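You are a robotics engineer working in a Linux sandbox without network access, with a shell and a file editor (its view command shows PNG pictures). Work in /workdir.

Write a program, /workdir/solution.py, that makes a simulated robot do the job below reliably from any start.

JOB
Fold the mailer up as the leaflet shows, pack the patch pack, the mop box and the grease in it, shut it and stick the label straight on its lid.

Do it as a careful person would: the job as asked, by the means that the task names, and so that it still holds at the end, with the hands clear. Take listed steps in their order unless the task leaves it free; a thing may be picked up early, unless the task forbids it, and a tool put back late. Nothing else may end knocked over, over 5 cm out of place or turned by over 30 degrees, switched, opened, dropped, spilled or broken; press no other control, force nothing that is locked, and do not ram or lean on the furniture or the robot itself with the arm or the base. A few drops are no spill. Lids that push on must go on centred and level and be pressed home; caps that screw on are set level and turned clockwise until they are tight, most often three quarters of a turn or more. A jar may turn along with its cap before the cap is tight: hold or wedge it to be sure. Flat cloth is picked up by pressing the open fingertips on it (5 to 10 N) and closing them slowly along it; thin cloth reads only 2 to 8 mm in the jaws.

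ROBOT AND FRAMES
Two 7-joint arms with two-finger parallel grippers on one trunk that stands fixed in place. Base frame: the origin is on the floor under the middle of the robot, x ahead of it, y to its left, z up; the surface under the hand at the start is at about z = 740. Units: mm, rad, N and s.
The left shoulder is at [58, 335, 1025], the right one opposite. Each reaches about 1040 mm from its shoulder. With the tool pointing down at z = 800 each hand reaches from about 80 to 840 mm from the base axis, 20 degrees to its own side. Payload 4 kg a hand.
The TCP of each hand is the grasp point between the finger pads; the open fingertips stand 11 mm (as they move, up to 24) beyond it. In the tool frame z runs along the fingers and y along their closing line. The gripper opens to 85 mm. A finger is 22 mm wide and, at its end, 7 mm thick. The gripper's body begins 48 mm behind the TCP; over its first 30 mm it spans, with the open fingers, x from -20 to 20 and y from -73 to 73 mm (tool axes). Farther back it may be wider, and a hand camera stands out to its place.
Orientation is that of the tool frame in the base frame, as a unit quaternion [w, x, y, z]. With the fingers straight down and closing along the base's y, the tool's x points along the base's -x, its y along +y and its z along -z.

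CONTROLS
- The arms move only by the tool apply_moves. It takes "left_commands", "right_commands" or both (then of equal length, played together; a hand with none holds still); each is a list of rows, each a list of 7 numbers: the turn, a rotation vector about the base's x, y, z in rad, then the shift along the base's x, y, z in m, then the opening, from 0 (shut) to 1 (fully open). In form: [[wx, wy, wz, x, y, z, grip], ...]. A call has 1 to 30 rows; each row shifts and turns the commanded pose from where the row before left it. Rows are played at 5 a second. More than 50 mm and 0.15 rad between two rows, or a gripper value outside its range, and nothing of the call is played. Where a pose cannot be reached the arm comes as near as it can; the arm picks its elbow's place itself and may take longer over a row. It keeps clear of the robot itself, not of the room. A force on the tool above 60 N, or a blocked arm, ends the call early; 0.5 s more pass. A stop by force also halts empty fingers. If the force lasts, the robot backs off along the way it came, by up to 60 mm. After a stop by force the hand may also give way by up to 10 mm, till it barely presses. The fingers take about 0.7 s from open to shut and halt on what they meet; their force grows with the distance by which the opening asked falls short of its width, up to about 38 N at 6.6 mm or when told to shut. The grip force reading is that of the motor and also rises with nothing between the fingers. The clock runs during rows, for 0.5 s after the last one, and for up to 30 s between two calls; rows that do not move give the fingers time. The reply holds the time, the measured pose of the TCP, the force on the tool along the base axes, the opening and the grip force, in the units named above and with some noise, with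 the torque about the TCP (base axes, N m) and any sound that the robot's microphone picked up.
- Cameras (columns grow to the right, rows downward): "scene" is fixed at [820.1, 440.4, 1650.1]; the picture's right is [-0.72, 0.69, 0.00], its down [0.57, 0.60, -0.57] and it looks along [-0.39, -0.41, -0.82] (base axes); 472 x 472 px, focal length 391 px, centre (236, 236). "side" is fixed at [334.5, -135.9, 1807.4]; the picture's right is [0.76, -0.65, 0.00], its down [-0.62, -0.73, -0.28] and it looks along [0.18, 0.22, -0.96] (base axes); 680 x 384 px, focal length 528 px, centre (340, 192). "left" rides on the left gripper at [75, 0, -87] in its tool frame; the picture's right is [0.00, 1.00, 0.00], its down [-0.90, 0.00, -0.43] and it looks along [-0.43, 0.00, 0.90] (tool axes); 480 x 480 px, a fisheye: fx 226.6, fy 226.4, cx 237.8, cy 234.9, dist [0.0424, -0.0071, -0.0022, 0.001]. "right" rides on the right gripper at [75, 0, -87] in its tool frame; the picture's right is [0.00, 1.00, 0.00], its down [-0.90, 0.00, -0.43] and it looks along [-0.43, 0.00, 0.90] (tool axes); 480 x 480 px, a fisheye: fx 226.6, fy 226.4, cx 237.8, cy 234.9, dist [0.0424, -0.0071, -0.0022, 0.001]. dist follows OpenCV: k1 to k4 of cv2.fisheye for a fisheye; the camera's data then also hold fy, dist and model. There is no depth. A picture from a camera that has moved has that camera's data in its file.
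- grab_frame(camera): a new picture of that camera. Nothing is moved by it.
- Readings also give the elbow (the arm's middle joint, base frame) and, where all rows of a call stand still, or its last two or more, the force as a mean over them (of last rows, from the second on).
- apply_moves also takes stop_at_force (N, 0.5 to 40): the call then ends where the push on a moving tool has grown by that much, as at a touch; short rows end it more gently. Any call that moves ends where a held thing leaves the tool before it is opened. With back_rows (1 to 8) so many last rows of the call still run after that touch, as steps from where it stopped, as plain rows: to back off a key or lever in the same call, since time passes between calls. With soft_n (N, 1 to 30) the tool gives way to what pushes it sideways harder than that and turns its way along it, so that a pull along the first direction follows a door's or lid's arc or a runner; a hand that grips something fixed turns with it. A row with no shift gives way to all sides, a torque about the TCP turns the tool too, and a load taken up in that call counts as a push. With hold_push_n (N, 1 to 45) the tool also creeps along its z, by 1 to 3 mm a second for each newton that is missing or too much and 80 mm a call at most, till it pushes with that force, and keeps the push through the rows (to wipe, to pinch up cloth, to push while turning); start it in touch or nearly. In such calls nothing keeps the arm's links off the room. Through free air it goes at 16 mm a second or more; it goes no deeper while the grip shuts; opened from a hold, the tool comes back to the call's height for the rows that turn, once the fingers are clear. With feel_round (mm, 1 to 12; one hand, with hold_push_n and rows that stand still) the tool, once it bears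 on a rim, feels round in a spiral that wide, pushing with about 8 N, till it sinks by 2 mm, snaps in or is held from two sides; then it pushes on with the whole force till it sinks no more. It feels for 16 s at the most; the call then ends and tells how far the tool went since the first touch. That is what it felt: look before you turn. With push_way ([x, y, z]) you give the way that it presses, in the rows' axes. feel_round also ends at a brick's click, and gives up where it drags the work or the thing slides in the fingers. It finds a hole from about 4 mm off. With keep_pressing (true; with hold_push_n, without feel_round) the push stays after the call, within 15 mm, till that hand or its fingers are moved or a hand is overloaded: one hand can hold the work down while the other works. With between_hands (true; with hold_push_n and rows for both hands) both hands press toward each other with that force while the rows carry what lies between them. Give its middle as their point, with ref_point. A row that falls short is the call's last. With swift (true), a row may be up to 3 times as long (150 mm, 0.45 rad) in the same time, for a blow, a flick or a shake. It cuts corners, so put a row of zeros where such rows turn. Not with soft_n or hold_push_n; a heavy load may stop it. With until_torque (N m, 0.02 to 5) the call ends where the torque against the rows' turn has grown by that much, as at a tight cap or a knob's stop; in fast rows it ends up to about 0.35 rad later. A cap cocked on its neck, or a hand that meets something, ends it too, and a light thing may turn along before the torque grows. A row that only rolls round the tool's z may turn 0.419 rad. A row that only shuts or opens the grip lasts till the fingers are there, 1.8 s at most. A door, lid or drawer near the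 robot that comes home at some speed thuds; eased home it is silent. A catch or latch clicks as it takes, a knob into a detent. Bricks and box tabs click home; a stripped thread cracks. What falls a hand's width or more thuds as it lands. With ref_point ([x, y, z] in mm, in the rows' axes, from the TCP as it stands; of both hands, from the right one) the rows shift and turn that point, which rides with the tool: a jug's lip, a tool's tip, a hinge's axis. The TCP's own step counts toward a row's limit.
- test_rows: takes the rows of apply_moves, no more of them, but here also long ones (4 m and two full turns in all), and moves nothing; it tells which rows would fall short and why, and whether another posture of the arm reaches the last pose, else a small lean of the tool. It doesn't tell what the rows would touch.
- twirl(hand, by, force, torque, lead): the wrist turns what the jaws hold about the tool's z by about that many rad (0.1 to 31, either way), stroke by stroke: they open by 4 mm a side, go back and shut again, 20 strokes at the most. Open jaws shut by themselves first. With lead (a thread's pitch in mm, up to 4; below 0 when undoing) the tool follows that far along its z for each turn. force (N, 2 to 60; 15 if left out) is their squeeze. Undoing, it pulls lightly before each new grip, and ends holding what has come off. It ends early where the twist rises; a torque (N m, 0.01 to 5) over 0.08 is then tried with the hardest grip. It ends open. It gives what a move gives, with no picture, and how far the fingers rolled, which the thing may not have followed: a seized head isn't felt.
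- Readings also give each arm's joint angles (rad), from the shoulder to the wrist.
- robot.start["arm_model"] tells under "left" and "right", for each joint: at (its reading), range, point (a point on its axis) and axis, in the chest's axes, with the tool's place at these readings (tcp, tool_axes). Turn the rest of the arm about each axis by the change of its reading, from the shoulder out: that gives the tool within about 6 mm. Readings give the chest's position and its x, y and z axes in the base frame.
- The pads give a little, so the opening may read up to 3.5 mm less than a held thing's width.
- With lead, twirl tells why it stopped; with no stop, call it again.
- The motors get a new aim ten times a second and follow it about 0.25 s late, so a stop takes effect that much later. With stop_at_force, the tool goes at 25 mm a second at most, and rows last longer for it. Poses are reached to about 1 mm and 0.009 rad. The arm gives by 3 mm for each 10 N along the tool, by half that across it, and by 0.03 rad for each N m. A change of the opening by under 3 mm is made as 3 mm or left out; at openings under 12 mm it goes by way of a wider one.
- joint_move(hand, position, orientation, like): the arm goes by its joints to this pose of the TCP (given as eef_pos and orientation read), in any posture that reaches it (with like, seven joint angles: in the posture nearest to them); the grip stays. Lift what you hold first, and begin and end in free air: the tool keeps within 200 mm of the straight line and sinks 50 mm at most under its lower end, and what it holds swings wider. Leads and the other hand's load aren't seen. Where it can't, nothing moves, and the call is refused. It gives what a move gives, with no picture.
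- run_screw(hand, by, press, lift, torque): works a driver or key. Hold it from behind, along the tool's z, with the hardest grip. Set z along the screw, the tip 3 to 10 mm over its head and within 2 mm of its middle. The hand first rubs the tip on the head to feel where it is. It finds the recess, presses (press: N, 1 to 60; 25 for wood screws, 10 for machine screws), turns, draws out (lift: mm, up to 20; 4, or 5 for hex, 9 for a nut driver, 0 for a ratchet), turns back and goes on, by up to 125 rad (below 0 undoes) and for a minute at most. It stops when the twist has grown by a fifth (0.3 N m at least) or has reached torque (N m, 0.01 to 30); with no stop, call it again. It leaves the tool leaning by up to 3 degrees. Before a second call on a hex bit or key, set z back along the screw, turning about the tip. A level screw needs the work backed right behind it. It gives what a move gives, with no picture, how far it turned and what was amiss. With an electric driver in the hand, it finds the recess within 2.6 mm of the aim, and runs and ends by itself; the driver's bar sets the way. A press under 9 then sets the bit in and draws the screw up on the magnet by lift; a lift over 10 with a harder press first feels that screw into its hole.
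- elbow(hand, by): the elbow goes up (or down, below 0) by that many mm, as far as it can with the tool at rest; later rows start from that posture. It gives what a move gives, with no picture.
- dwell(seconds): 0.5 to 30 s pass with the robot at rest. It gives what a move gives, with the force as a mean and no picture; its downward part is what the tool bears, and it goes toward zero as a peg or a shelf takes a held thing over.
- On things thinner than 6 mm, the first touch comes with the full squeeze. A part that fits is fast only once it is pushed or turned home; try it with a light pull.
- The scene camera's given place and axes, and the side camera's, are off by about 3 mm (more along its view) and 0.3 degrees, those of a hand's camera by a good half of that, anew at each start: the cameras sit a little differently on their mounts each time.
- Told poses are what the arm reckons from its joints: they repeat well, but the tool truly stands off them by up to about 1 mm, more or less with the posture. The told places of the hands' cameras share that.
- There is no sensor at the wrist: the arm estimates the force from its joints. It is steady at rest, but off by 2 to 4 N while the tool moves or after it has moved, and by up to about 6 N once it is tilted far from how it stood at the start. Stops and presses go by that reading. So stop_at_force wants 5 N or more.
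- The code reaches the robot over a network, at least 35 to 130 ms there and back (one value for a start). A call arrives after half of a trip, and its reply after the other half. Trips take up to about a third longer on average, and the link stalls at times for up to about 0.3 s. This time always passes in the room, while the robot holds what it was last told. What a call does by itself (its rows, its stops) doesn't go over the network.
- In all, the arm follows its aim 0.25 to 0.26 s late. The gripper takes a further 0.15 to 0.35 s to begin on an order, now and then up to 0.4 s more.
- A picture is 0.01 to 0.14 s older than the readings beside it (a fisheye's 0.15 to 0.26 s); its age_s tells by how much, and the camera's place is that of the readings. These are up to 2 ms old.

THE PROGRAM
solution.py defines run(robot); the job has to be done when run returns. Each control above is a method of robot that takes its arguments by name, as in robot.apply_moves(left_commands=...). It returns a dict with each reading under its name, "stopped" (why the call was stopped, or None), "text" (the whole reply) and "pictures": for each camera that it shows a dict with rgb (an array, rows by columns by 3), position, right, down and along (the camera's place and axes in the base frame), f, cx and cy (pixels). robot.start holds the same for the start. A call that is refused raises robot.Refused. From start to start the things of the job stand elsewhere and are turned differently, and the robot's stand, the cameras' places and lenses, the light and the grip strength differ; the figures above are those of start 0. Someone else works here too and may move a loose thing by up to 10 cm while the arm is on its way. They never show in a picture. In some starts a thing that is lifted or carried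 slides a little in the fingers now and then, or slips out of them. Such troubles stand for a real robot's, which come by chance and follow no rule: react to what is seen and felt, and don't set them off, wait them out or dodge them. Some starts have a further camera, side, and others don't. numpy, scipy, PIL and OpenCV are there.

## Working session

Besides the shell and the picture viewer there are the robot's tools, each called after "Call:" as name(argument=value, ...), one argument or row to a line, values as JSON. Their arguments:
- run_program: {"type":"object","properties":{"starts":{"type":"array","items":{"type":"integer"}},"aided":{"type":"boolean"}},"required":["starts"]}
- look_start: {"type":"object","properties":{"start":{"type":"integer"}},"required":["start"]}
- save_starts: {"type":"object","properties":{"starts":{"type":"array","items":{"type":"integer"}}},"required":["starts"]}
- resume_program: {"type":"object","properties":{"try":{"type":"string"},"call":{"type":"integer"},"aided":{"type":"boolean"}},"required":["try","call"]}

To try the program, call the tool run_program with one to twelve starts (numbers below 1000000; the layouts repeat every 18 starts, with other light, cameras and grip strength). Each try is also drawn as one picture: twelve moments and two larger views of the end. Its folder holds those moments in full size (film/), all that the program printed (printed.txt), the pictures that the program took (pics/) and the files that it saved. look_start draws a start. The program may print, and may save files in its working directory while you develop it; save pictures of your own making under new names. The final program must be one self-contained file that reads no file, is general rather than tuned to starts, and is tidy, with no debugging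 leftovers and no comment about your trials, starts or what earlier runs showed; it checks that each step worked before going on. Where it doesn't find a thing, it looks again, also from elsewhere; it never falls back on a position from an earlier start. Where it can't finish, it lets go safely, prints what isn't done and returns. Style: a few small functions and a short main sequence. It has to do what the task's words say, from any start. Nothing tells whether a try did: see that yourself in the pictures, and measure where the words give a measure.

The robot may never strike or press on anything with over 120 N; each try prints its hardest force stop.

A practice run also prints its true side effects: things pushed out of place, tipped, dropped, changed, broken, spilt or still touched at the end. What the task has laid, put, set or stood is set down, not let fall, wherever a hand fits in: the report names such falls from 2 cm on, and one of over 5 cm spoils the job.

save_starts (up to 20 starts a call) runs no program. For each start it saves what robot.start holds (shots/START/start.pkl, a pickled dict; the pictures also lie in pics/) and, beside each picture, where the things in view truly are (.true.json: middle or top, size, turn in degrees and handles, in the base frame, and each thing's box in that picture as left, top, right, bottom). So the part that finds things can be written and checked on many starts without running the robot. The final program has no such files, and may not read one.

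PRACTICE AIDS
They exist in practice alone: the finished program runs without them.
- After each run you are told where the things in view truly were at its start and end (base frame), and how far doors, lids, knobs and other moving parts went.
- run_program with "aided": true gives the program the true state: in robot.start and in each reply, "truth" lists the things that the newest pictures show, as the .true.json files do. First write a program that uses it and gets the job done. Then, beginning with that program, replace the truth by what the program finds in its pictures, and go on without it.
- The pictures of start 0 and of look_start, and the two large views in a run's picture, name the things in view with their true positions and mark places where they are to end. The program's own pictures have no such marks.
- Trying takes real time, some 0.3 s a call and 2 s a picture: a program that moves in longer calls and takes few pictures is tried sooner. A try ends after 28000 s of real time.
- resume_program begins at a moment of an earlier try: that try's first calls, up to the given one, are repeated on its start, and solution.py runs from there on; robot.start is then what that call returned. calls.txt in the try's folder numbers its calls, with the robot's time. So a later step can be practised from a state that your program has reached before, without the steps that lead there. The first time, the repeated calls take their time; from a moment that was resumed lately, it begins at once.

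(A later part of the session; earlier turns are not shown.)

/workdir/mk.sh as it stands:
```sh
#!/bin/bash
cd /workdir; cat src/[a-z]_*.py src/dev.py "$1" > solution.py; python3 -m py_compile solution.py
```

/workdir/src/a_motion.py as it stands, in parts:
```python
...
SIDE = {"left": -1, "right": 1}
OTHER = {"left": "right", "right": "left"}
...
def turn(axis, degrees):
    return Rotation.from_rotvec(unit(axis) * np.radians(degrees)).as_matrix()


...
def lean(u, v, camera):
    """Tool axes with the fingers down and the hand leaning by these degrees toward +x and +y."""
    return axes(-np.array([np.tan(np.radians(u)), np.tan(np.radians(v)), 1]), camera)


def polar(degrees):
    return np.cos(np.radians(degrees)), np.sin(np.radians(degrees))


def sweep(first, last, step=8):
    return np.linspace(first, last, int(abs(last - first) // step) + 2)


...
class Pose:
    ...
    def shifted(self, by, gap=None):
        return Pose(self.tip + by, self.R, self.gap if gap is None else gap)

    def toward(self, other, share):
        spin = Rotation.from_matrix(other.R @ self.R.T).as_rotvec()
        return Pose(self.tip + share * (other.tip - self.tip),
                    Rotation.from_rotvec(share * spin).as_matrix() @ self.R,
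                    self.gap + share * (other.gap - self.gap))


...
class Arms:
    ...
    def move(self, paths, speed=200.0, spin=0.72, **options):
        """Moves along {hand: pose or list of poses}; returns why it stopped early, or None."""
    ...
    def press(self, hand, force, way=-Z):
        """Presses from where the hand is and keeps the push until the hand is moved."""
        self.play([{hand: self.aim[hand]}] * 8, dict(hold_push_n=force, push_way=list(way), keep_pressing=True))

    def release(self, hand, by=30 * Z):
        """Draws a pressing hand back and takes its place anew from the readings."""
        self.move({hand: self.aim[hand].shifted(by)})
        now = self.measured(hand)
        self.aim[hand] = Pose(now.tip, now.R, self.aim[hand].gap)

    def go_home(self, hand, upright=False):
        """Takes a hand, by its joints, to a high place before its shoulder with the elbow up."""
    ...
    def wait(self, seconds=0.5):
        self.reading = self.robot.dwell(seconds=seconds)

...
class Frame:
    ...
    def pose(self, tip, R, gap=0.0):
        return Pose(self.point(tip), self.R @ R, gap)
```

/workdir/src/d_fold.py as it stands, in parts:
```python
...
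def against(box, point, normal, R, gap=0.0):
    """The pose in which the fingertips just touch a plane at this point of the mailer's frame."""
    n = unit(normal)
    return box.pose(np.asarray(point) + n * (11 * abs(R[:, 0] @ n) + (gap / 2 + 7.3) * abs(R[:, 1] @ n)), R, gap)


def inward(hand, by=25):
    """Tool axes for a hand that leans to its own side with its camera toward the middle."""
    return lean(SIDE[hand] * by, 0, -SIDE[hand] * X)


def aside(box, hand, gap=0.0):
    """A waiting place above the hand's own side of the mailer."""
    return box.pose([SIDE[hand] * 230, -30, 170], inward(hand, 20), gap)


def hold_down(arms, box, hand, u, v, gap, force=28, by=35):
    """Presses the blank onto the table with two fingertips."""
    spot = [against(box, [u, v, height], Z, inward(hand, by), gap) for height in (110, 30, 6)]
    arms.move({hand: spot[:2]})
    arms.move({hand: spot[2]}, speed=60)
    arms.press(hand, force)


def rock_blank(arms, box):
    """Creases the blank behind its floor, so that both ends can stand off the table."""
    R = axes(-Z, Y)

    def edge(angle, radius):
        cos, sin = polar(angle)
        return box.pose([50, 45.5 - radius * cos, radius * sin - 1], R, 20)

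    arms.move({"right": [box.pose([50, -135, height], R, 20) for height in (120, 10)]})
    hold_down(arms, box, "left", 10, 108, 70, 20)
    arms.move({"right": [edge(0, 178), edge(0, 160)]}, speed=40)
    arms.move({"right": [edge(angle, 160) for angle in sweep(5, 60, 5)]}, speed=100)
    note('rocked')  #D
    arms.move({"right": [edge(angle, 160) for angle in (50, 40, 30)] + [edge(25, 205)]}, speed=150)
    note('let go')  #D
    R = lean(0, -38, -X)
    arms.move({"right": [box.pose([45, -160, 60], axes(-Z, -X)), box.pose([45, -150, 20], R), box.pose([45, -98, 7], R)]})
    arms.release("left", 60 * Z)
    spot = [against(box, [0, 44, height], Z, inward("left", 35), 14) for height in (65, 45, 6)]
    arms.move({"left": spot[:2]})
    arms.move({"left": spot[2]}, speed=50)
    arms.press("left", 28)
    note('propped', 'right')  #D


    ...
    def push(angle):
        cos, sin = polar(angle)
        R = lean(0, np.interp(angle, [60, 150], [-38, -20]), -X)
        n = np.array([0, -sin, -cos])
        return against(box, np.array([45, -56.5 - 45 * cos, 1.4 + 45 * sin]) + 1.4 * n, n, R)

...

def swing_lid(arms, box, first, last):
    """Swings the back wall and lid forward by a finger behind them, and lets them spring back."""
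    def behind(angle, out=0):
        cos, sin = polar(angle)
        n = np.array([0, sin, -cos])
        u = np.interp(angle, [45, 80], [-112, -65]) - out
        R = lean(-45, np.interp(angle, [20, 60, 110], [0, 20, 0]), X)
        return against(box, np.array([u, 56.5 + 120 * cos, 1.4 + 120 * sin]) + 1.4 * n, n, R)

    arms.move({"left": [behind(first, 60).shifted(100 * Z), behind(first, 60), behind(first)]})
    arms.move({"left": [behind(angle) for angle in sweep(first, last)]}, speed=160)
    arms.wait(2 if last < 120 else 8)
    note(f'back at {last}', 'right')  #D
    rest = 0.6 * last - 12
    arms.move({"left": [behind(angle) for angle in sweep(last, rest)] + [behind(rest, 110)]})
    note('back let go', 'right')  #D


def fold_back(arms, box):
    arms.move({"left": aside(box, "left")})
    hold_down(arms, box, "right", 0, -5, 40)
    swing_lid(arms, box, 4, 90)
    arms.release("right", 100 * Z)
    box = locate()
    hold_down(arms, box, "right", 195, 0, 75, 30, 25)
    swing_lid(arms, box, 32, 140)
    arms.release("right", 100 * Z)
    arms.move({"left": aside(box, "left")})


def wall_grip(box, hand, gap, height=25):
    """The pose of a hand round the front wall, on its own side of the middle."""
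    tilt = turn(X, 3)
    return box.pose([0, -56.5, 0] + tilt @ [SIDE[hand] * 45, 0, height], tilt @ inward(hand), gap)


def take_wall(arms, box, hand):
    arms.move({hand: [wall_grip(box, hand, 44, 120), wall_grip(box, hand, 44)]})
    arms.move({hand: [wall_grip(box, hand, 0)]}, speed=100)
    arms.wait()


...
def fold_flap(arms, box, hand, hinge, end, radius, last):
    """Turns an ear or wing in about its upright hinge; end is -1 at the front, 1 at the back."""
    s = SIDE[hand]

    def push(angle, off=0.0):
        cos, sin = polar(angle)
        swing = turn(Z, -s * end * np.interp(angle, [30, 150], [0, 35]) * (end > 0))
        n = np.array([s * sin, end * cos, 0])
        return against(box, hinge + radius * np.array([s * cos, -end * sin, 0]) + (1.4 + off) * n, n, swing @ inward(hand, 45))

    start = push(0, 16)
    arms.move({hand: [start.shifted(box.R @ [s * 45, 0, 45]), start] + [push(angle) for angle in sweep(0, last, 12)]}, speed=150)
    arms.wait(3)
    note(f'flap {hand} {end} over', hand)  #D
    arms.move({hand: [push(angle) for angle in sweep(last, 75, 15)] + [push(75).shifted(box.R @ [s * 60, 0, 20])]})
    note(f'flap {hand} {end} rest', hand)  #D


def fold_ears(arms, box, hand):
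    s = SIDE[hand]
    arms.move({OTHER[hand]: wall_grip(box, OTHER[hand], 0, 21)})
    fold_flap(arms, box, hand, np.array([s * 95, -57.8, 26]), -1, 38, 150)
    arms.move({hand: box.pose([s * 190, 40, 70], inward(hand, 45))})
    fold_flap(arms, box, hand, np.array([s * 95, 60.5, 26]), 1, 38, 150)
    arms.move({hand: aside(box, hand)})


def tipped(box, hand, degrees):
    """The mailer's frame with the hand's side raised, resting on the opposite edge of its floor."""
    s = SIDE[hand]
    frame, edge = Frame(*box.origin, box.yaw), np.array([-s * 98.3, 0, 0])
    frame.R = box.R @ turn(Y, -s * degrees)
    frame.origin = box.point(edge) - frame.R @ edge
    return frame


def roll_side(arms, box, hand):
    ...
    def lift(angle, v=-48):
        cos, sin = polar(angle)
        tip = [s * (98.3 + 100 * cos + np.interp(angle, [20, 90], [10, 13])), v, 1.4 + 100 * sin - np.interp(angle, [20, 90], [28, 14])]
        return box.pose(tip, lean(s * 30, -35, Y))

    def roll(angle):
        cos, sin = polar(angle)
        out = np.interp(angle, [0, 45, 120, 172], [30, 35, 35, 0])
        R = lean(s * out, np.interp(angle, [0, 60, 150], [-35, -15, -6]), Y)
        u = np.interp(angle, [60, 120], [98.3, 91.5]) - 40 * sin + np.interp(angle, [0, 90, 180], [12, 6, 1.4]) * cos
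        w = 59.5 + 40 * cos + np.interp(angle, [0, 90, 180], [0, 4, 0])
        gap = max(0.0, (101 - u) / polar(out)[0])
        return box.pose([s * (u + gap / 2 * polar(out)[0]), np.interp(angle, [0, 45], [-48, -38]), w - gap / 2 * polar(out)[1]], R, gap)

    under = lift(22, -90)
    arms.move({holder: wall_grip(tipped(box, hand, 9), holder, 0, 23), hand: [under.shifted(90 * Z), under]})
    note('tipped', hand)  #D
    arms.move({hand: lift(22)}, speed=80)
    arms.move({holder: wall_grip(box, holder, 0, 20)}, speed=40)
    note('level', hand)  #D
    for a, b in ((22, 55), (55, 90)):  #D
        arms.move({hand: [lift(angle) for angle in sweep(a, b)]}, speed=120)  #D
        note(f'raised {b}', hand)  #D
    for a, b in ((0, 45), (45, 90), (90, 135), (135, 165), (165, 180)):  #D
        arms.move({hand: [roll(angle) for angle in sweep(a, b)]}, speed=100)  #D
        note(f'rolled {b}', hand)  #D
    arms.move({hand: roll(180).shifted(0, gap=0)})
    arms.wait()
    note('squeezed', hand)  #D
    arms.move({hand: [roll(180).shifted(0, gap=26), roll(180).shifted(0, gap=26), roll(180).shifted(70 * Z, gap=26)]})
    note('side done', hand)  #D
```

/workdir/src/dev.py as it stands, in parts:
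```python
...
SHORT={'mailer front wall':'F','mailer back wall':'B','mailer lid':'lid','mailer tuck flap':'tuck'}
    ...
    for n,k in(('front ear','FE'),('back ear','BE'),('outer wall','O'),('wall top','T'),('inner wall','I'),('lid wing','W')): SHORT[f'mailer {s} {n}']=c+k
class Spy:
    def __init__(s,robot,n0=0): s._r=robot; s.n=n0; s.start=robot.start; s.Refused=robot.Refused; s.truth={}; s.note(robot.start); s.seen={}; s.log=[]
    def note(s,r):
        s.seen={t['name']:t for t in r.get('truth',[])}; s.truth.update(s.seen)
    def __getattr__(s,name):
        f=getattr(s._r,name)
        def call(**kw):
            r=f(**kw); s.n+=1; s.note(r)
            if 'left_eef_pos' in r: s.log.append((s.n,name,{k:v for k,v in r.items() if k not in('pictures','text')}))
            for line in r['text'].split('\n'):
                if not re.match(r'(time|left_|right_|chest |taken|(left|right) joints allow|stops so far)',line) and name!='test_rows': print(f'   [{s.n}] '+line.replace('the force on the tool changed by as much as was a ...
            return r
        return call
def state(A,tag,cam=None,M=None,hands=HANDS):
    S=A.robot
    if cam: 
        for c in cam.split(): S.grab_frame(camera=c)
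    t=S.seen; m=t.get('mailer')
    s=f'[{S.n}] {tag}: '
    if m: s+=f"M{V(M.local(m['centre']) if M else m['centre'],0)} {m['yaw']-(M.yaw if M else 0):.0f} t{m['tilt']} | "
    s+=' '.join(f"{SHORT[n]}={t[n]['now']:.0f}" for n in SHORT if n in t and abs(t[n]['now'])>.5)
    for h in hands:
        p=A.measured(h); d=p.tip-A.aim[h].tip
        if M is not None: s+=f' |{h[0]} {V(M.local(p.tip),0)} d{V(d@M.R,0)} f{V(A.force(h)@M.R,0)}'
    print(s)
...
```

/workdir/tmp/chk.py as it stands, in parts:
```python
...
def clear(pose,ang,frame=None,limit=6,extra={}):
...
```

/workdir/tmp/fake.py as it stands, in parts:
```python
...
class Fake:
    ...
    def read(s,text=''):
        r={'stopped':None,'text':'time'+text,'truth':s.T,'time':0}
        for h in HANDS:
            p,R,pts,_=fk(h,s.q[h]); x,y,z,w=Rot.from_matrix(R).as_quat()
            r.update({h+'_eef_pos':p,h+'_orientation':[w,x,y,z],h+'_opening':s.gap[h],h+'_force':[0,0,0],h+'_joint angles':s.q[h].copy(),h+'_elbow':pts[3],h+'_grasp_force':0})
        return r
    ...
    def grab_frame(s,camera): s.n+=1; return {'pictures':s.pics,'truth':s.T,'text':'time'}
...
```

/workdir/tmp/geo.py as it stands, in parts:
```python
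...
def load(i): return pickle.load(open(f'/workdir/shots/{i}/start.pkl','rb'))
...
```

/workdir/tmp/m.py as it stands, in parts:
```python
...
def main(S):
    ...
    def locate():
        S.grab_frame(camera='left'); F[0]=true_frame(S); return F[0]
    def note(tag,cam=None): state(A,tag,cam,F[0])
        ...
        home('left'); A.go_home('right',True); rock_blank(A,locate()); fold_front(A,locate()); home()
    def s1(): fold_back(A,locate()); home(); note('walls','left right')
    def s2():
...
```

```bash
cd /workdir; python3 - <<'E'
p='/workdir/src/d_fold.py'; s=open(p).read()
a=s.index('def hold_down'); b=s.index('def rock_blank')
s=s[:a]+'''def hold_down(arms, box, hand, u, v, R, gap, force=28):
    """Presses the blank onto the table with two fingertips."""
    spot = [against(box, [u, v, height], Z, R, gap) for height in (110, 30, 6)]
    arms.move({hand: spot[:2]})
    arms.move({hand: spot[2]}, speed=60)
    arms.press(hand, force)


'''+s[b:]
s=s.replace('hold_down(arms, box, "left", 10, 108, 70, 20)','hold_down(arms, box, "left", 10, 108, inward("left", 35), 70, 20)')
a=s.index('def swing_lid'); b=s.index('def take_wall')
s=s[:a]+'''def swing_lid(arms, box, first, last):
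    """Swings the back wall and lid forward by a finger behind them, and lets them spring back."""
    def behind(angle, out=0):
        cos, sin = polar(angle)
        n = np.array([0, sin, -cos])
        u = np.interp(angle, [100, 125], [-116, -50]) - out
        R = lean(np.interp(angle, [70, 105], [-45, -35]), np.interp(angle, [30, 90, 115, 140], [0, 30, 30, 10]), X)
        return against(box, np.array([u, 56.5 + 120 * cos, 1.4 + 120 * sin]) + 1.4 * n, n, R)

    arms.move({"left": [behind(first, 55).shifted(100 * Z), behind(first, 55), behind(first)]})
    arms.move({"left": [behind(angle) for angle in sweep(first, last)]}, speed=160)
    arms.wait(2 if last < 120 else 8)
    note(f'back at {last}', 'left')  #D
    rest = 0.6 * last - 14
    arms.move({"left": [behind(angle) for angle in sweep(last, rest)] + [behind(rest, 60)]})
    note('back let go', 'left')  #D


def fold_back(arms, box):
    hold_down(arms, box, "right", -30, -4, lean(30, 0, X), 30)
    swing_lid(arms, box, 9, 84)
    arms.release("right", 100 * Z)
    box = locate()
    hold_down(arms, box, "right", 195, 0, lean(8, 0, X), 75, 30)
    swing_lid(arms, box, 22, 140)
    arms.release("right", 100 * Z)
    arms.move({"left": aside(box, "left")})


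def wall_grip(box, hand, gap, height=25):
    """The pose of a hand round the front wall, on its own side of the middle."""
    tilt = turn(X, 3)
    return box.pose([0, -56.5, 0] + tilt @ [SIDE[hand] * 18, 0, height], tilt @ inward(hand, 40), gap)


'''+s[b:]
a=s.index('def fold_ears'); b=s.index('def tipped')
s=s[:a]+'''def fold_ears(arms, box, hand):
    s = SIDE[hand]
    arms.move({OTHER[hand]: wall_grip(box, OTHER[hand], 0, 20), hand: box.pose([s * 200, 40, 110], inward(hand, 45))})
    fold_flap(arms, box, hand, np.array([s * 95, 60.5, 26]), 1, 38, 158)
    fold_flap(arms, box, hand, np.array([s * 95, -57.8, 26]), -1, 38, 152)
    arms.move({hand: aside(box, hand)})


'''+s[b:]
s=s.replace("arms.move({hand: [push(angle) for angle in sweep(last, 75, 15)] + [push(75).shifted(box.R @ [s * 60, 0, 20])]})","arms.move({hand: [push(angle) for angle in sweep(last, 80, 15)] + [push(80).shifted(box.R @ [s * 70, 0, 20])]})")
s=s.replace("start = push(0, 16)","start = push(0, 20)")
s=s.replace("tip = [s * (98.3 + 100 * cos + np.interp(angle, [20, 90], [10, 13])), v, 1.4 + 100 * sin - np.interp(angle, [20, 90], [28, 14])]",
 "tip = [s * (109 + 70 * cos), v, 1.4 + 70 * sin - np.interp(angle, [32, 60, 90], [26, 19, 5])]")
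s=s.replace("[-35, -15, -6]","[-35, -15, -10]").replace("[-48, -38]","[-48, -36]")
s=s.replace("u = np.interp(angle, [60, 120], [98.3, 91.5]) - 40 * sin","radius = np.interp(angle, [120, 180], [40, 34])\n        u = np.interp(angle, [60, 120], [98.3, 91.5]) - radius * sin").replace("w = 59.5 + 40 * cos","w = 59.5 + radius * cos")
s=s.replace("under = lift(22, -90)","under = lift(32, -85)").replace("tipped(box, hand, 9), holder, 0, 23)","tipped(box, hand, 10), holder, 0, 23)").replace("arms.move({hand: lift(22)}","arms.move({hand: lift(32)}").replace("wall_grip(box, holder, 0, 20)","wall_grip(box, holder, 0, 19)").replace("((22, 55), (55, 90))","((32, 60), (60, 90))")
s=s.replace("((0, 45), (45, 90), (90, 135), (135, 165), (165, 180))","((0, 45), (45, 90), (90, 120), (120, 150), (150, 165), (165, 180))")
open(p,'w').write(s)
p='/workdir/tmp/m.py'; s=open(p).read()
s=s.replace("def s1(): fold_back","def s1(): A.go_home('right',True); fold_back")
open(p,'w').write(s)
p='/workdir/src/dev.py'; s=open(p).read()
s=s.replace("""        for c in cam.split(): S.grab_frame(camera=c)
    t=S.seen;""","""        seen={}
        for c in cam.split(): S.grab_frame(camera=c); seen.update(S.seen)
        S.seen=seen
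    t=S.seen;""").replace("s.seen={t['name']:t for t in r.get('truth',[])}; s.truth","s.seen={t['name']:t for t in r.get('truth',[])}; s.truth")
open(p,'w').write(s)
E
./mk.sh tmp/m.py; python3 tmp/fake.py 7 -q; python3 - <<'E'
import pickle
L=pickle.load(open('/workdir/runs/024_start7/log.pkl','rb'))
for n,name,r in L:
    if n in (73,75,96,98,99,100,101,104): print(n,name,{t['name'][7:]:t['now'] for t in r['truth'] if 'now' in t})
E
```

```text
=== stage 1 from call 27
=== stage 2 from call 49
=== stage 3 from call 67
=== stage 4 from call 85
  <64> l [ 0.3  0.9  0.6  2.5 -2.2  1.2  2.1] sw-24 | r [ 0.4  0.9  0.2  1.8 -1.6  1.   2.7] sw-10 llim=(np.float64(0.05), 4)
  <65> l [ 0.3  0.9  0.6  2.4 -2.2  1.1  2. ] sw-23 llim=(np.float64(0.09), 4)
73 apply_moves {'front wall': 86.8, 'right inner wall': 0.5, 'left front ear': -1.1, 'right wall top': -0.5, 'right outer wall': 0.1, 'right back ear': 79.2, 'left outer wall': 0.0, 'right front ear': 68.6, 'right lid wing': 0.2, 'left wall top': 0.1}
75 apply_moves {'front wall': 86.8, 'left front ear': -1.0, 'left outer wall': 0.0, 'left wall top': 0.1, 'back wall': 71.7, 'left back ear': -1.3, 'left inner wall': 0.1, 'right front ear': 68.6, 'left lid wing': 12.0, 'lid': -8.6}
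96 apply_moves {'right front ear': 68.6, 'front wall': 86.9, 'left inner wall': 0.1, 'left wall top': 0.1, 'left outer wall': 0.0, 'left back ear': 80.2, 'right outer wall': 0.1, 'left front ear': 69.4, 'right back ear': 79.1, 'left lid wing': 11.9}
98 apply_moves {'right front ear': 68.6, 'front wall': 86.9, 'right outer wall': 0.1, 'right back ear': 79.1, 'right wall top': -0.5, 'back wall': 70.2, 'right inner wall': 0.4, 'left front ear': 69.4, 'lid': -9.0, 'right lid wing': 0.2}
99 apply_moves {'right front ear': 68.7, 'front wall': 80.8, 'right outer wall': 0.2, 'right back ear': 79.1, 'right wall top': -0.5, 'back wall': 70.1, 'right inner wall': 0.4, 'left front ear': 69.4, 'lid': -9.0, 'right lid wing': 0.2}
100 dwell {'right front ear': 68.7, 'front wall': 80.8, 'right outer wall': 0.2, 'right back ear': 79.1, 'right wall top': -0.5, 'back wall': 70.1, 'right inner wall': 0.4, 'left front ear': 69.4, 'lid': -9.0, 'right lid wing': 0.2}
101 apply_moves {'right inner wall': 0.4, 'left inner wall': 0.1, 'left lid wing': 11.9, 'right lid wing': 0.2, 'right wall top': -0.5, 'right front ear': 68.7, 'left wall top': 0.1, 'left front ear': 69.4, 'right back ear': 79.1, 'left back ear': 80.2}
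```

```bash
cd /workdir; sed -i 's/60.5, 26\]/61.5, 30]/; s/-57.8, 26\]/-58.3, 36]/' src/d_fold.py; ./mk.sh tmp/m.py; cd tmp; cat > c2.py <<'E'
from chk import *
def push(hand,hinge,end,radius,angle,off=0.):
    s=SIDE[hand]; cos, sin = polar(angle)
    swing = turn(Z, -s * end * np.interp(angle, [30, 150], [0, 35]) * (end > 0))
    n = np.array([s * sin, end * cos, 0])
    return against(O, hinge + radius * np.array([s * cos, -end * sin, 0]) + (1.4 + off) * n, n, swing @ inward(hand, 45))
for a in (0,80,120,158):
    p=push('right',np.array([95,61.5,30]),1,38,a); print('back',a,clear(p,dict(F=87,B=80,rBE=a,rW=10),limit=8))
for a in (0,80,100,120,135,152):
    p=push('right',np.array([95,-58.3,36]),-1,38,a); print('front',a,clear(p,dict(F=87,B=82,rFE=a,rBE=88,rW=10),limit=10))
a=push('right',np.array([95,61.5,30]),1,38,80).shifted([70,0,20]); b=push('right',np.array([95,-58.3,36]),-1,38,0,20).shifted([45,0,45])
for t in (0,.3,.6,1): print(clear(a.toward(b,t),dict(F=87,B=82,rBE=88),limit=15))
E
python3 c2.py
```

```text
back 0 rBE:heel=-8 rBE:pad=-3
back 80 rBE:pad=-0 rBE:heel=3
back 120 rBE:pad=1 rBE:heel=7
back 158 rBE:pad=1 rBE:heel=4
front 0 rFE:heel=-6 rFE:pad=-1
front 80 rFE:pad=0 rFE:heel=5
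front 100 rFE:pad=0 rFE:heel=5
front 120 rFE:pad=0 rFE:heel=3
front 135 rFE:pad=0 rFE:heel=1
front 152 rFE:heel=-1 rFE:pad=0 F:coupler=7 F:follower=8 rFE:coupler=8 rFE:follower=9
```

Call:
resume_program(
  try="023_start7",
  call=27,
  aided=true,
)

```text
start 7: the program ran to its end; ended at 274 s after 111 calls; force stops 0; side effects: none; picture: runs/025_start7/film.png
truly, at the start (base frame, mm): mailer middle [494.0, 89.0, 741.0], turned -95.0 degrees; patch pack middle [748.0, 287.0, 749.0], turned -80.0 degrees; mailer inside top [498.0, 88.0, 743.0], turned -95.0 degrees; mop box middle [573.0, 363.0, 748.0], turned -7.0 degrees; grease middle [495.0, -216.0, 750.0], turned -25.0 degrees; label middle [557.0, -344.0, 816.0], turned -99.0 degrees; mailer left inner wall middle [509.0, 280.0, 741.0], turned to 0.0 degrees (shut 90.0, open 0.0); mailer left wall top middle [507.0, 248.0, 741.0], turned to 0.0 degrees (shut 90.0, open 0.0); mailer left outer wall middle [504.0, 216.0, 741.0], turned to -0.0 degrees (shut 90.0, open 0.0); mailer left front ear middle [420.0, 215.0, 741.0], turned to -0.0 degrees (shut 90.0, open 0.0); mailer right inner wall middle [478.0, -102.0, 741.0], turned to 0.0 degrees (shut 90.0, open 0.0); label feeder middle [610.0, -353.0, 777.0], turned -99.0 degrees; mailer right wall top middle [481.0, -71.0, 741.0], turned to 0.0 degrees (shut 90.0, open 0.0); mailer left back ear middle [587.0, 201.0, 741.0], turned to 0.0 degrees (shut 90.0, open 0.0); mailer right outer wall middle [484.0, -38.0, 741.0], turned to -0.0 degrees (shut 90.0, open 0.0); mailer right back ear middle [568.0, -37.0, 741.0], turned to 0.0 degrees (shut 90.0, open 0.0)
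truly, at the end (base frame, mm): mailer middle [580.0, 50.0, 741.0], turned -90.0 degrees; patch pack middle [748.0, 287.0, 749.0], turned -80.0 degrees; mailer inside top [584.0, 50.0, 743.0], turned -90.0 degrees; mop box middle [573.0, 363.0, 748.0], turned -7.0 degrees; grease middle [495.0, -216.0, 750.0], turned -25.0 degrees; label middle [557.0, -344.0, 816.0], turned -99.0 degrees; mailer left inner wall middle [580.0, 164.0, 811.0], turned to 62.8 degrees (shut 90.0, open 0.0); mailer left wall top middle [580.0, 186.0, 790.0], turned to 28.6 degrees (shut 90.0, open 0.0); mailer left lid wing middle [672.0, 158.0, 850.0], turned to 10.3 degrees (shut 90.0, open 0.0); mailer left front ear middle [544.0, 146.0, 773.0], turned to 87.5 degrees (shut 90.0, open 0.0); mailer left outer wall middle [580.0, 167.0, 764.0], turned to 50.7 degrees (shut 90.0, open 0.0); mailer left back ear middle [623.0, 148.0, 776.0], turned to 83.7 degrees (shut 90.0, open 0.0); label feeder middle [610.0, -353.0, 777.0], turned -99.0 degrees; mailer right inner wall middle [581.0, -142.0, 743.0], turned to 0.4 degrees (shut 90.0, open 0.0); mailer tuck flap middle [703.0, 51.0, 923.0], turned to 0.1 degrees (shut 90.0, open 0.0); mailer front wall middle [519.0, 50.0, 770.0], turned to 80.9 degrees (shut 90.0, open 0.0)
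truly, parts that move: mailer left inner wall turns from 90 (shut) to 0 (open) degrees: 0 at the start, -0.1 to 108.9 on the way, 62.8 at the end; mailer left wall top turns from 90 (shut) to 0 (open) degrees: 0 at the start, -0.2 to 56.9 on the way, 28.6 at the end; mailer left outer wall turns from 90 (shut) to 0 (open) degrees: -0 at the start, -0 to 90.5 on the way, 50.7 at the end; mailer left front ear turns from 90 (shut) to 0 (open) degrees: -0 at the start, -1.1 to 153.5 on the way, 87.5 at the end; mailer right inner wall turns from 90 (shut) to 0 (open) degrees: 0 at the start, 0 to 0.5 on the way, 0.4 at the end; mailer right wall top turns from 90 (shut) to 0 (open) degrees: 0 at the start, -0.5 to 0 on the way, -0.2 at the end; mailer left back ear turns from 90 (shut) to 0 (open) degrees: 0 at the start, -1.3 to 145.5 on the way, 83.7 at the end; mailer right outer wall turns from 90 (shut) to 0 (open) degrees: -0 at the start, -0.2 to 9.3 on the way, 0.6 at the end
BE=83 |l (-184,26,49) d(-1,-0,-1) f(-1,-1,-1) |r (18,-57,24) d(-0,1,4) f(4,-2,7)
[93] flap left -1 over: M(-1,2,1) 0 t0 | F=87 B=69 lFE=153 lBE=84 rFE=89 rBE=83 |l (-68,-30,36) d(-1,0,-0) f(-1,-0,1) |r (18,-56,24) d(-0,2,4) f(3,-2,5)
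[95] flap left -1 rest: M(-1,2,1) 0 t0 | F=87 B=69 lFE=88 lBE=84 rFE=89 rBE=83 |l (-182,-23,56) d(-0,-0,-0) f(-2,-2,-2) |r (17,-56,24) d(-1,2,4) f(3,-1,4)
=== stage 4 from call 101
[108] tipped: M(2,-1,17) 0 t9 | F=87 B=69 lFE=88 rFE=89 rBE=83 rO=9 |l (-169,-85,12) d(-0,0,-0) f(0,-3,0) |r (23,-58,37) d(-0,-0,0) f(1,0,-1)
[111] level: M(1,2,1) -1 t0 | F=87 B=69 lFE=88 lBE=84 lO=24 lT=2 rFE=89 rBE=82 rO=1 |l (-169,-50,12) d(-0,-2,-1) f(0,-2,-4) |r (18,-56,24) d(-0,1,5) f(4,0,7)
[113] raised 60: M(1,2,1) -1 t0 | F=87 B=69 lFE=88 lBE=84 lO=56 lT=2 rFE=89 rBE=82 rO=1 |l (-144,-49,43) d(0,-1,-0) f(-2,-1,-2) |r (18,-56,24) d(-0,2,5) f(4,0,7)
[115] raised 90: M(1,2,1) -1 t0 | F=87 B=69 lFE=89 lBE=88 lO=87 lT=2 lI=1 rFE=89 rBE=82 rO=1 |l (-108,-49,66) d(1,-1,0) f(-1,-2,-3) |r (18,-56,24) d(-0,2,5) f(3,-0,8)
[117] rolled 45: M(1,2,1) -1 t0 | F=87 B=69 lFE=90 lBE=93 lO=90 lT=30 lI=13 rFE=89 rBE=82 rO=1 |l (-89,-37,82) d(-1,-1,1) f(-1,-4,1) |r (18,-56,24) d(-0,2,5) f(4,0,7)
[119] rolled 90: M(1,2,2) -1 t0 | F=87 B=69 lFE=90 lBE=100 lO=90 lT=57 lI=32 rFE=89 rBE=82 rO=1 |l (-78,-37,48) d(0,-1,0) f(-1,-1,-1) |r (18,-56,24) d(-0,2,5) f(3,0,7)
[121] rolled 120: M(1,2,1) -1 t0 | F=87 B=69 lFE=90 lBE=95 lO=90 lT=41 lI=77 rFE=89 rBE=82 rO=1 |l (-77,-37,27) d(0,-1,1) f(-1,-1,2) |r (18,-56,24) d(-0,2,5) f(3,0,7)
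[123] rolled 150: M(1,2,2) -1 t0 | F=87 B=69 lFE=89 lBE=89 lO=89 lT=31 lI=102 rFE=89 rBE=82 rO=1 |l (-81,-37,31) d(5,-1,6) f(3,-3,10) |r (17,-56,24) d(-1,1,5) f(3,0,6)
[125] rolled 165: M(0,2,1) 0 t0 | F=87 B=69 lFE=89 lBE=89 lO=89 lT=26 lI=108 rFE=89 rBE=82 rO=1 |l (-83,-37,34) d(8,-1,9) f(7,-3,14) |r (17,-56,24) d(-1,1,5) f(1,1,6)
[127] rolled 180: M(-2,2,1) 0 t0 | F=86 B=69 lFE=89 lBE=89 lO=89 lT=26 lI=109 rFE=89 rBE=82 rO=1 |l (-85,-37,35) d(11,-1,9) f(11,-4,13) |r (15,-56,24) d(-3,1,5) f(-1,2,4)
[130] squeezed: M(-2,2,1) 0 t0 | F=86 B=70 lFE=89 lBE=89 lO=89 lT=26 lI=109 rFE=89 rBE=82 rO=1 |l (-85,-37,35) d(11,-1,9) f(11,-4,13) |r (15,-56,24) d(-3,1,5) f(-1,2,4)
   [131] stopped in row 5 (left hand): the held thing left the tool; the commanded pose is now the measured one
[133] side done: M(-2,1,2) 0 t0 | F=87 B=70 lFE=88 lBE=84 lO=51 lT=29 lI=63 rFE=89 rBE=82 rO=1 |l (-95,-36,96) d(0,-0,0) f(1,-2,-0) |r (16,-57,23) d(0,0,0) f(1,-0,-4)
```

```bash
cd /workdir; head -c 2300 runs/025_start7/printed.txt | cut -c1-200; cat > tmp/tr.py <<'E'
import pickle,sys,glob
sys.path.insert(0,'/workdir/src')
src=open('/workdir/src/dev.py').read(); exec(src[src.index('SHORT='):src.index('class Spy')])
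L=pickle.load(open(glob.glob(f'/workdir/runs/{sys.argv[1]}*/log.pkl')[0],'rb')); a,b=map(int,sys.argv[2:4]); keys=sys.argv[4:]
for n,name,r in L:
    if a<=n<=b: print(n,name[:5],f"t={r['time']:.0f}",' '.join(f"{SHORT[t['name']]}={t['now']}" for t in r.get('truth',[]) if 'now' in t and (not keys or SHORT[t['name']] in keys)))
E
python3 tmp/tr.py 025 44 80 B lid lW tuck rBE lBE
```

```text
=== stage 1 from call 27
[36] back at 84: M(0,-2,1) 0 t0 | F=80 B=76 lid=7 lFE=-1 lW=11 |l (-115,80,120) d(1,0,1) f(1,4,-3) |r (-31,-2,8) d(-1,2,-4) f(8,-5,26)
[38] back let go: M(0,-2,1) 0 t0 | F=80 B=36 lid=1 lFE=-1 lW=1 rFE=-1 |l (-175,160,64) d(1,0,1) f(-1,-1,-3) |r (-31,-2,8) d(-1,2,-4) f(9,-6,28)
   [39] stopped in row 2 (right hand): the held thing left the tool; the commanded pose is now the measured one
[48] back at 140: M(-1,-0,2) 0 t0 | F=80 lid=6 lFE=-1 lW=10 rFE=-1 rBE=-1 |l (-50,-29,87) d(-0,-0,0) f(0,-1,0) |r (194,2,4) d(-1,2,-4) f(6,-6,30)
[50] back let go: M(-1,-0,2) 0 t0 | lBE=-1 lW=10 rFE=-1 rBE=-1 |l (-176,106,111) d(-0,0,-0) f(0,-0,-1) |r (194,2,4) d(-1,2,-4) f(6,-6,30)
   [51] stopped in row 2 (right hand): the held thing left the tool; the commanded pose is now the measured one
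[57] walls: M(-1,-1,2) 0 t0 | lid=1 lFE=-1 lBE=-1 lW=10 |l (-144,-22,239) d(-1,0,-1) f(2,-1,-2) |r (316,1,240) d(-0,-0,-0) f(1,1,-3)
=== stage 2 from call 57
[66] flap right 1 over: M(0,1,1) 0 t0 | F=87 B=71 lid=1 lFE=-1 rFE=-1 rBE=145 |l (-18,-57,24) d(-0,0,4) f(-2,-4,9) |r (65,36,30) d(1,-0,0) f(4,-2,-2)
[68] flap right 1 rest: M(0,1,1) 0 t0 | F=87 B=71 lFE=-1 rFE=-1 rBE=83 |l (-18,-57,24) d(-0,0,4) f(-2,-4,8) |r (182,25,49) d(-1,-1,-1) f(1,-0,-4)
[71] flap right -1 over: M(0,2,1) 1 t0 | F=87 B=71 lFE=-1 rFE=154 rBE=83 |l (-18,-57,24) d(0,1,4) f(-2,-4,8) |r (67,-30,36) d(0,-0,0) f(2,1,-3)
[73] flap right -1 rest: M(0,2,1) 1 t0 | F=87 B=71 lFE=-1 rFE=89 rBE=83 |l (-18,-57,24) d(0,1,4) f(-2,-4,8) |r (182,-23,56) d(0,-1,0) f(2,0,-3)
=== stage 3 from call 79
[88] flap left 1 over: M(-1,1,1) 0 t0 | F=87 B=69 lFE=-1 lBE=146 lW=10 rFE=89 rBE=83 |l (-65,36,30) d(-0,-0,0) f(-1,-0,0) |r (18,-57,24) d(-0,1,4) f(4,-2,6)
[90] flap left 1 rest: M(-1,1,1) 0 t0 | F=87 lFE=-1 lBE=84 lW=10 rFE=89 rBE=83 |l (-184,26,49) d(-1,-0,-1) f(-1,-1,-1) |r (18,-57,24) d(-0,1,4) f(4,-2,7)
[93] flap left -1 over: M(-1,2,1) 0 t0 | F=87 B=69 lFE=153 lBE=84 rFE=89 rBE=83 |l (-68,-30,36) d(-1,0,-0) f(-1,-0,1) |r (18,-56,24) d(-0,2,4) f(3,-2,5)
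[95] flap left -1 rest: M(-1,2,1) 0 t0 | F=87 B=69 lFE=88 lBE=84 rFE=89 rBE=83 |l (-182,-23,56) d(-0,-0,-0) f(-2,-2,-2) |r (17,-56,24) d(-1,2,4) f(3,-1,4)
=== stage 4 from call 101
[108] tipped: M(2,-1,17) 0 t9 | F=87 B=69 lFE=88 rFE=89 rBE=83 rO=9 |l (-169
44 apply t=104 lW=1.4 rBE=0.3 lBE=0.3
45 apply t=107 lW=1.4 lBE=0.3 rBE=0.3 lid=0.7 tuck=0.1 B=35.7
46 apply t=112 lW=10.3 lid=6.5 rBE=-1.4 tuck=0.1
47 dwell t=120 lW=10.3 lid=6.5 rBE=-1.4 tuck=0.1
49 apply t=124 lW=10.4 rBE=-1.4 lBE=-1.3
51 apply t=125 lW=10.4 rBE=-1.4 lBE=-1.3
52 apply t=126 lW=10.4 lBE=-1.3 rBE=-1.4
53 apply t=128 rBE=-1.4 lW=10.4
54 joint t=130 rBE=-1.4 lW=10.4 tuck=0.1 lid=1.3 B=77.6
55 joint t=142 lW=10.4 tuck=0.1 lid=1.3 lBE=-1.3
59 apply t=145 B=77.6 lBE=-1.3 lid=1.3 lW=10.4
60 apply t=146 B=75.8 lBE=-1.3 lid=0.9 lW=10.4
61 dwell t=147 B=75.8 lBE=-1.3 lid=0.9 lW=10.4
62 apply t=148 B=74.6 lBE=-1.3 lid=0.8 lW=10.4
63 apply t=150 B=74.3 rBE=-1.3 lBE=-1.3
64 apply t=155 rBE=144.9 B=71.2 lid=0.7
65 dwell t=158 rBE=144.7 B=71.0 lid=0.7
67 apply t=162 rBE=82.7 B=71.0
69 apply t=167 rBE=82.7 B=71.0
70 dwell t=171 rBE=82.7 B=71.0
72 apply t=173 rBE=82.7 B=71.0
74 apply t=175 B=71.0 lBE=-1.2 rBE=82.7 lid=0.7
75 apply t=177 B=70.9 lBE=-1.2 rBE=82.7 lid=0.7
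76 dwell t=178 B=70.9 lBE=-1.2 rBE=82.7 lid=0.7
77 apply t=180 lW=10.4
78 joint t=181 lW=10.4 rBE=82.7 tuck=0.1
79 joint t=183 lW=10.4 tuck=0.1 lBE=-1.2 lid=0.7
```

```bash
cd /workdir && ls && cat mk.sh && cat src/a_motion.py
```

```text
__pycache__
mk.sh
pics
runs
shots
solution.py
src
start0
tmp
#!/bin/bash
cd /workdir; cat src/[a-z]_*.py src/dev.py "$1" > solution.py; python3 -m py_compile solution.py
import re
import numpy as np
import cv2
from scipy.spatial.transform import Rotation

HANDS = ("left", "right")
SIDE = {"left": -1, "right": 1}
OTHER = {"left": "right", "right": "left"}
X, Y, Z = np.eye(3)


def unit(v):
    v = np.asarray(v, float)
    return v / np.linalg.norm(v)


def turn(axis, degrees):
    return Rotation.from_rotvec(unit(axis) * np.radians(degrees)).as_matrix()


def axes(fingers, camera):
    """Tool axes with the fingers along one direction and the camera toward another."""
    z = unit(fingers)
    x = unit(np.asarray(camera, float) - z * np.dot(camera, z))
    return np.column_stack([x, np.cross(z, x), z])


def lean(u, v, camera):
    """Tool axes with the fingers down and the hand leaning by these degrees toward +x and +y."""
    return axes(-np.array([np.tan(np.radians(u)), np.tan(np.radians(v)), 1]), camera)


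def polar(degrees):
    return np.cos(np.radians(degrees)), np.sin(np.radians(degrees))


def sweep(first, last, step=8):
    return np.linspace(first, last, int(abs(last - first) // step) + 2)


def reach(gap):
    """How far the fingertips stand beyond the TCP at this opening."""
    return np.sqrt(57.5 ** 2 - (gap / 2 - 5.6) ** 2) - 33.2


class Pose:
    """A hand's place: the point between its fingertips, its axes and its opening."""

    def __init__(self, tip, R, gap=0.0):
        self.tip, self.R, self.gap = np.array(tip, float), np.array(R, float), float(gap)

    @property
    def tcp(self):
        return self.tip - self.R[:, 2] * reach(self.gap)

    def shifted(self, by, gap=None):
        return Pose(self.tip + by, self.R, self.gap if gap is None else gap)

    def toward(self, other, share):
        spin = Rotation.from_matrix(other.R @ self.R.T).as_rotvec()
        return Pose(self.tip + share * (other.tip - self.tip),
                    Rotation.from_rotvec(share * spin).as_matrix() @ self.R,
                    self.gap + share * (other.gap - self.gap))


def angle_between(a, b):
    return np.linalg.norm(Rotation.from_matrix(a @ b.T).as_rotvec())


class Arms:
    """Plays paths of poses and keeps track of what each hand was last told."""

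    def __init__(self, robot):
        self.robot, self.reading = robot, robot.start
        self.aim = {hand: self.measured(hand) for hand in HANDS}

    def measured(self, hand):
        w, x, y, z = self.reading[hand + "_orientation"]
        R = Rotation.from_quat([x, y, z, w]).as_matrix()
        gap = float(np.clip(self.reading[hand + "_opening"], 0, 85))
        return Pose(self.reading[hand + "_eef_pos"] + R[:, 2] * reach(gap), R, gap)

    def force(self, hand):
        return np.array(self.reading[hand + "_force"])

    def steps(self, paths, speed, spin):
        """Cuts the hands' paths, leg by leg together, into rows of one fifth of a second."""
        last = {hand: self.aim[hand] for hand in paths}
        rows = []
        for leg in range(max(map(len, paths.values()))):
            goal = {hand: path[min(leg, len(path) - 1)] for hand, path in paths.items()}
            count = max(max(np.linalg.norm(goal[h].tip - last[h].tip) / (speed / 5),
                            np.linalg.norm(goal[h].tcp - last[h].tcp) / 45,
                            angle_between(goal[h].R, last[h].R) / min(0.145, spin / 5),
                            abs(goal[h].gap - last[h].gap) / 22) for h in paths)
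            count = max(1, int(np.ceil(count - 1e-6)))
            rows += [{h: last[h].toward(goal[h], (i + 1) / count) for h in paths} for i in range(count)]
            last = goal
        return rows

    def play(self, rows, options):
        """Plays up to thirty rows in one call; returns why it ended early, or None."""
        commands = {}
        for hand in rows[0]:
            chain = [self.aim[hand]] + [row[hand] for row in rows]
            commands[hand + "_commands"] = [
                [*Rotation.from_matrix(b.R @ a.R.T).as_rotvec().tolist(),
                 *((b.tcp - a.tcp) / 1000).tolist(), float(np.clip(b.gap / 85, 0, 1))]
                for a, b in zip(chain, chain[1:])]
        self.reading = self.robot.apply_moves(**commands, **options)
        text = self.reading["text"]
        stopped = self.reading["stopped"] or (text[text.find("out of reach"):] if "out of reach" in text else None)
        for hand in rows[0]:
            self.aim[hand] = self.nearest([self.aim[hand]] + [row[hand] for row in rows], hand) if stopped else rows[-1][hand]
        if stopped and "row's line" not in text:
            for hand in HANDS:
                now = self.measured(hand)
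                self.aim[hand] = Pose(now.tip, now.R, self.aim[hand].gap)
        return stopped

    def move(self, paths, speed=200.0, spin=0.72, **options):
        """Moves along {hand: pose or list of poses}; returns why it stopped early, or None."""
        paths = {hand: [path] if isinstance(path, Pose) else list(path) for hand, path in paths.items()}
        rows = self.steps(paths, speed, spin)
        while rows:
            stopped = self.play(rows[:30], options)
            if stopped and "left the tool" in stopped:
                done = int(re.search(r"in row (\d+)", self.reading["text"]).group(1))
                rows = self.steps({hand: [row[hand] for row in rows[done - 1:]] for hand in paths}, 1.05 * speed, 1.05 * spin)
            elif stopped:
                return stopped
            else:
                rows = rows[30:]
        return None

    def nearest(self, chain, hand):
        """The pose on an interrupted path at which the hand came to rest."""
        now = self.measured(hand)
        fine = [a.toward(b, s) for a, b in zip(chain, chain[1:]) for s in np.linspace(0, 1, 41)]
        return min(fine, key=lambda p: np.linalg.norm(p.tcp - now.tcp) + 60 * angle_between(p.R, now.R))

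    def touch(self, hand, by, force=6.0):
        """Moves by at most this much until the hand meets something; tells whether it did."""
        return self.move({hand: self.aim[hand].shifted(by)}, speed=25, stop_at_force=force) is not None

    def press(self, hand, force, way=-Z):
        """Presses from where the hand is and keeps the push until the hand is moved."""
        self.play([{hand: self.aim[hand]}] * 8, dict(hold_push_n=force, push_way=list(way), keep_pressing=True))

    def release(self, hand, by=30 * Z):
        """Draws a pressing hand back and takes its place anew from the readings."""
        self.move({hand: self.aim[hand].shifted(by)})
        now = self.measured(hand)
        self.aim[hand] = Pose(now.tip, now.R, self.aim[hand].gap)

    def go_home(self, hand, upright=False):
        """Takes a hand, by its joints, to a high place before its shoulder with the elbow up."""
        s = SIDE[hand]
        R = axes(-Z, X) if upright else lean(0, -25 * s, s * Y)
        like = [-0.1, 0.3, -0.4, 1.5, 0.1, 1.3, -0.3] if upright else [0.33, 0.42, 0.6, 1.7, -0.7, 1.3, 2.1]
        self.aim[hand] = home = Pose([490, -230 * s, 980], R, self.aim[hand].gap)
        x, y, z, w = Rotation.from_matrix(R).as_quat()
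        self.reading = self.robot.joint_move(hand=hand, position=home.tcp.tolist(), orientation=[w, x, y, z], like=like)

    def wait(self, seconds=0.5):
        self.reading = self.robot.dwell(seconds=seconds)

    def look(self, camera):
        return self.robot.grab_frame(camera=camera)["pictures"][camera]


class Frame:
    """The mailer's frame: u to its right, v toward its lid, w up from the table."""

    def __init__(self, x, y, z, yaw):
        self.origin, self.yaw = np.array([x, y, z], float), float(yaw)
        self.R = turn(Z, yaw)

    def point(self, p):
        return self.origin + np.asarray(p, float) @ self.R.T

    def local(self, p):
        return (np.asarray(p, float) - self.origin) @ self.R

    def pose(self, tip, R, gap=0.0):
        return Pose(self.point(tip), self.R @ R, gap)
```

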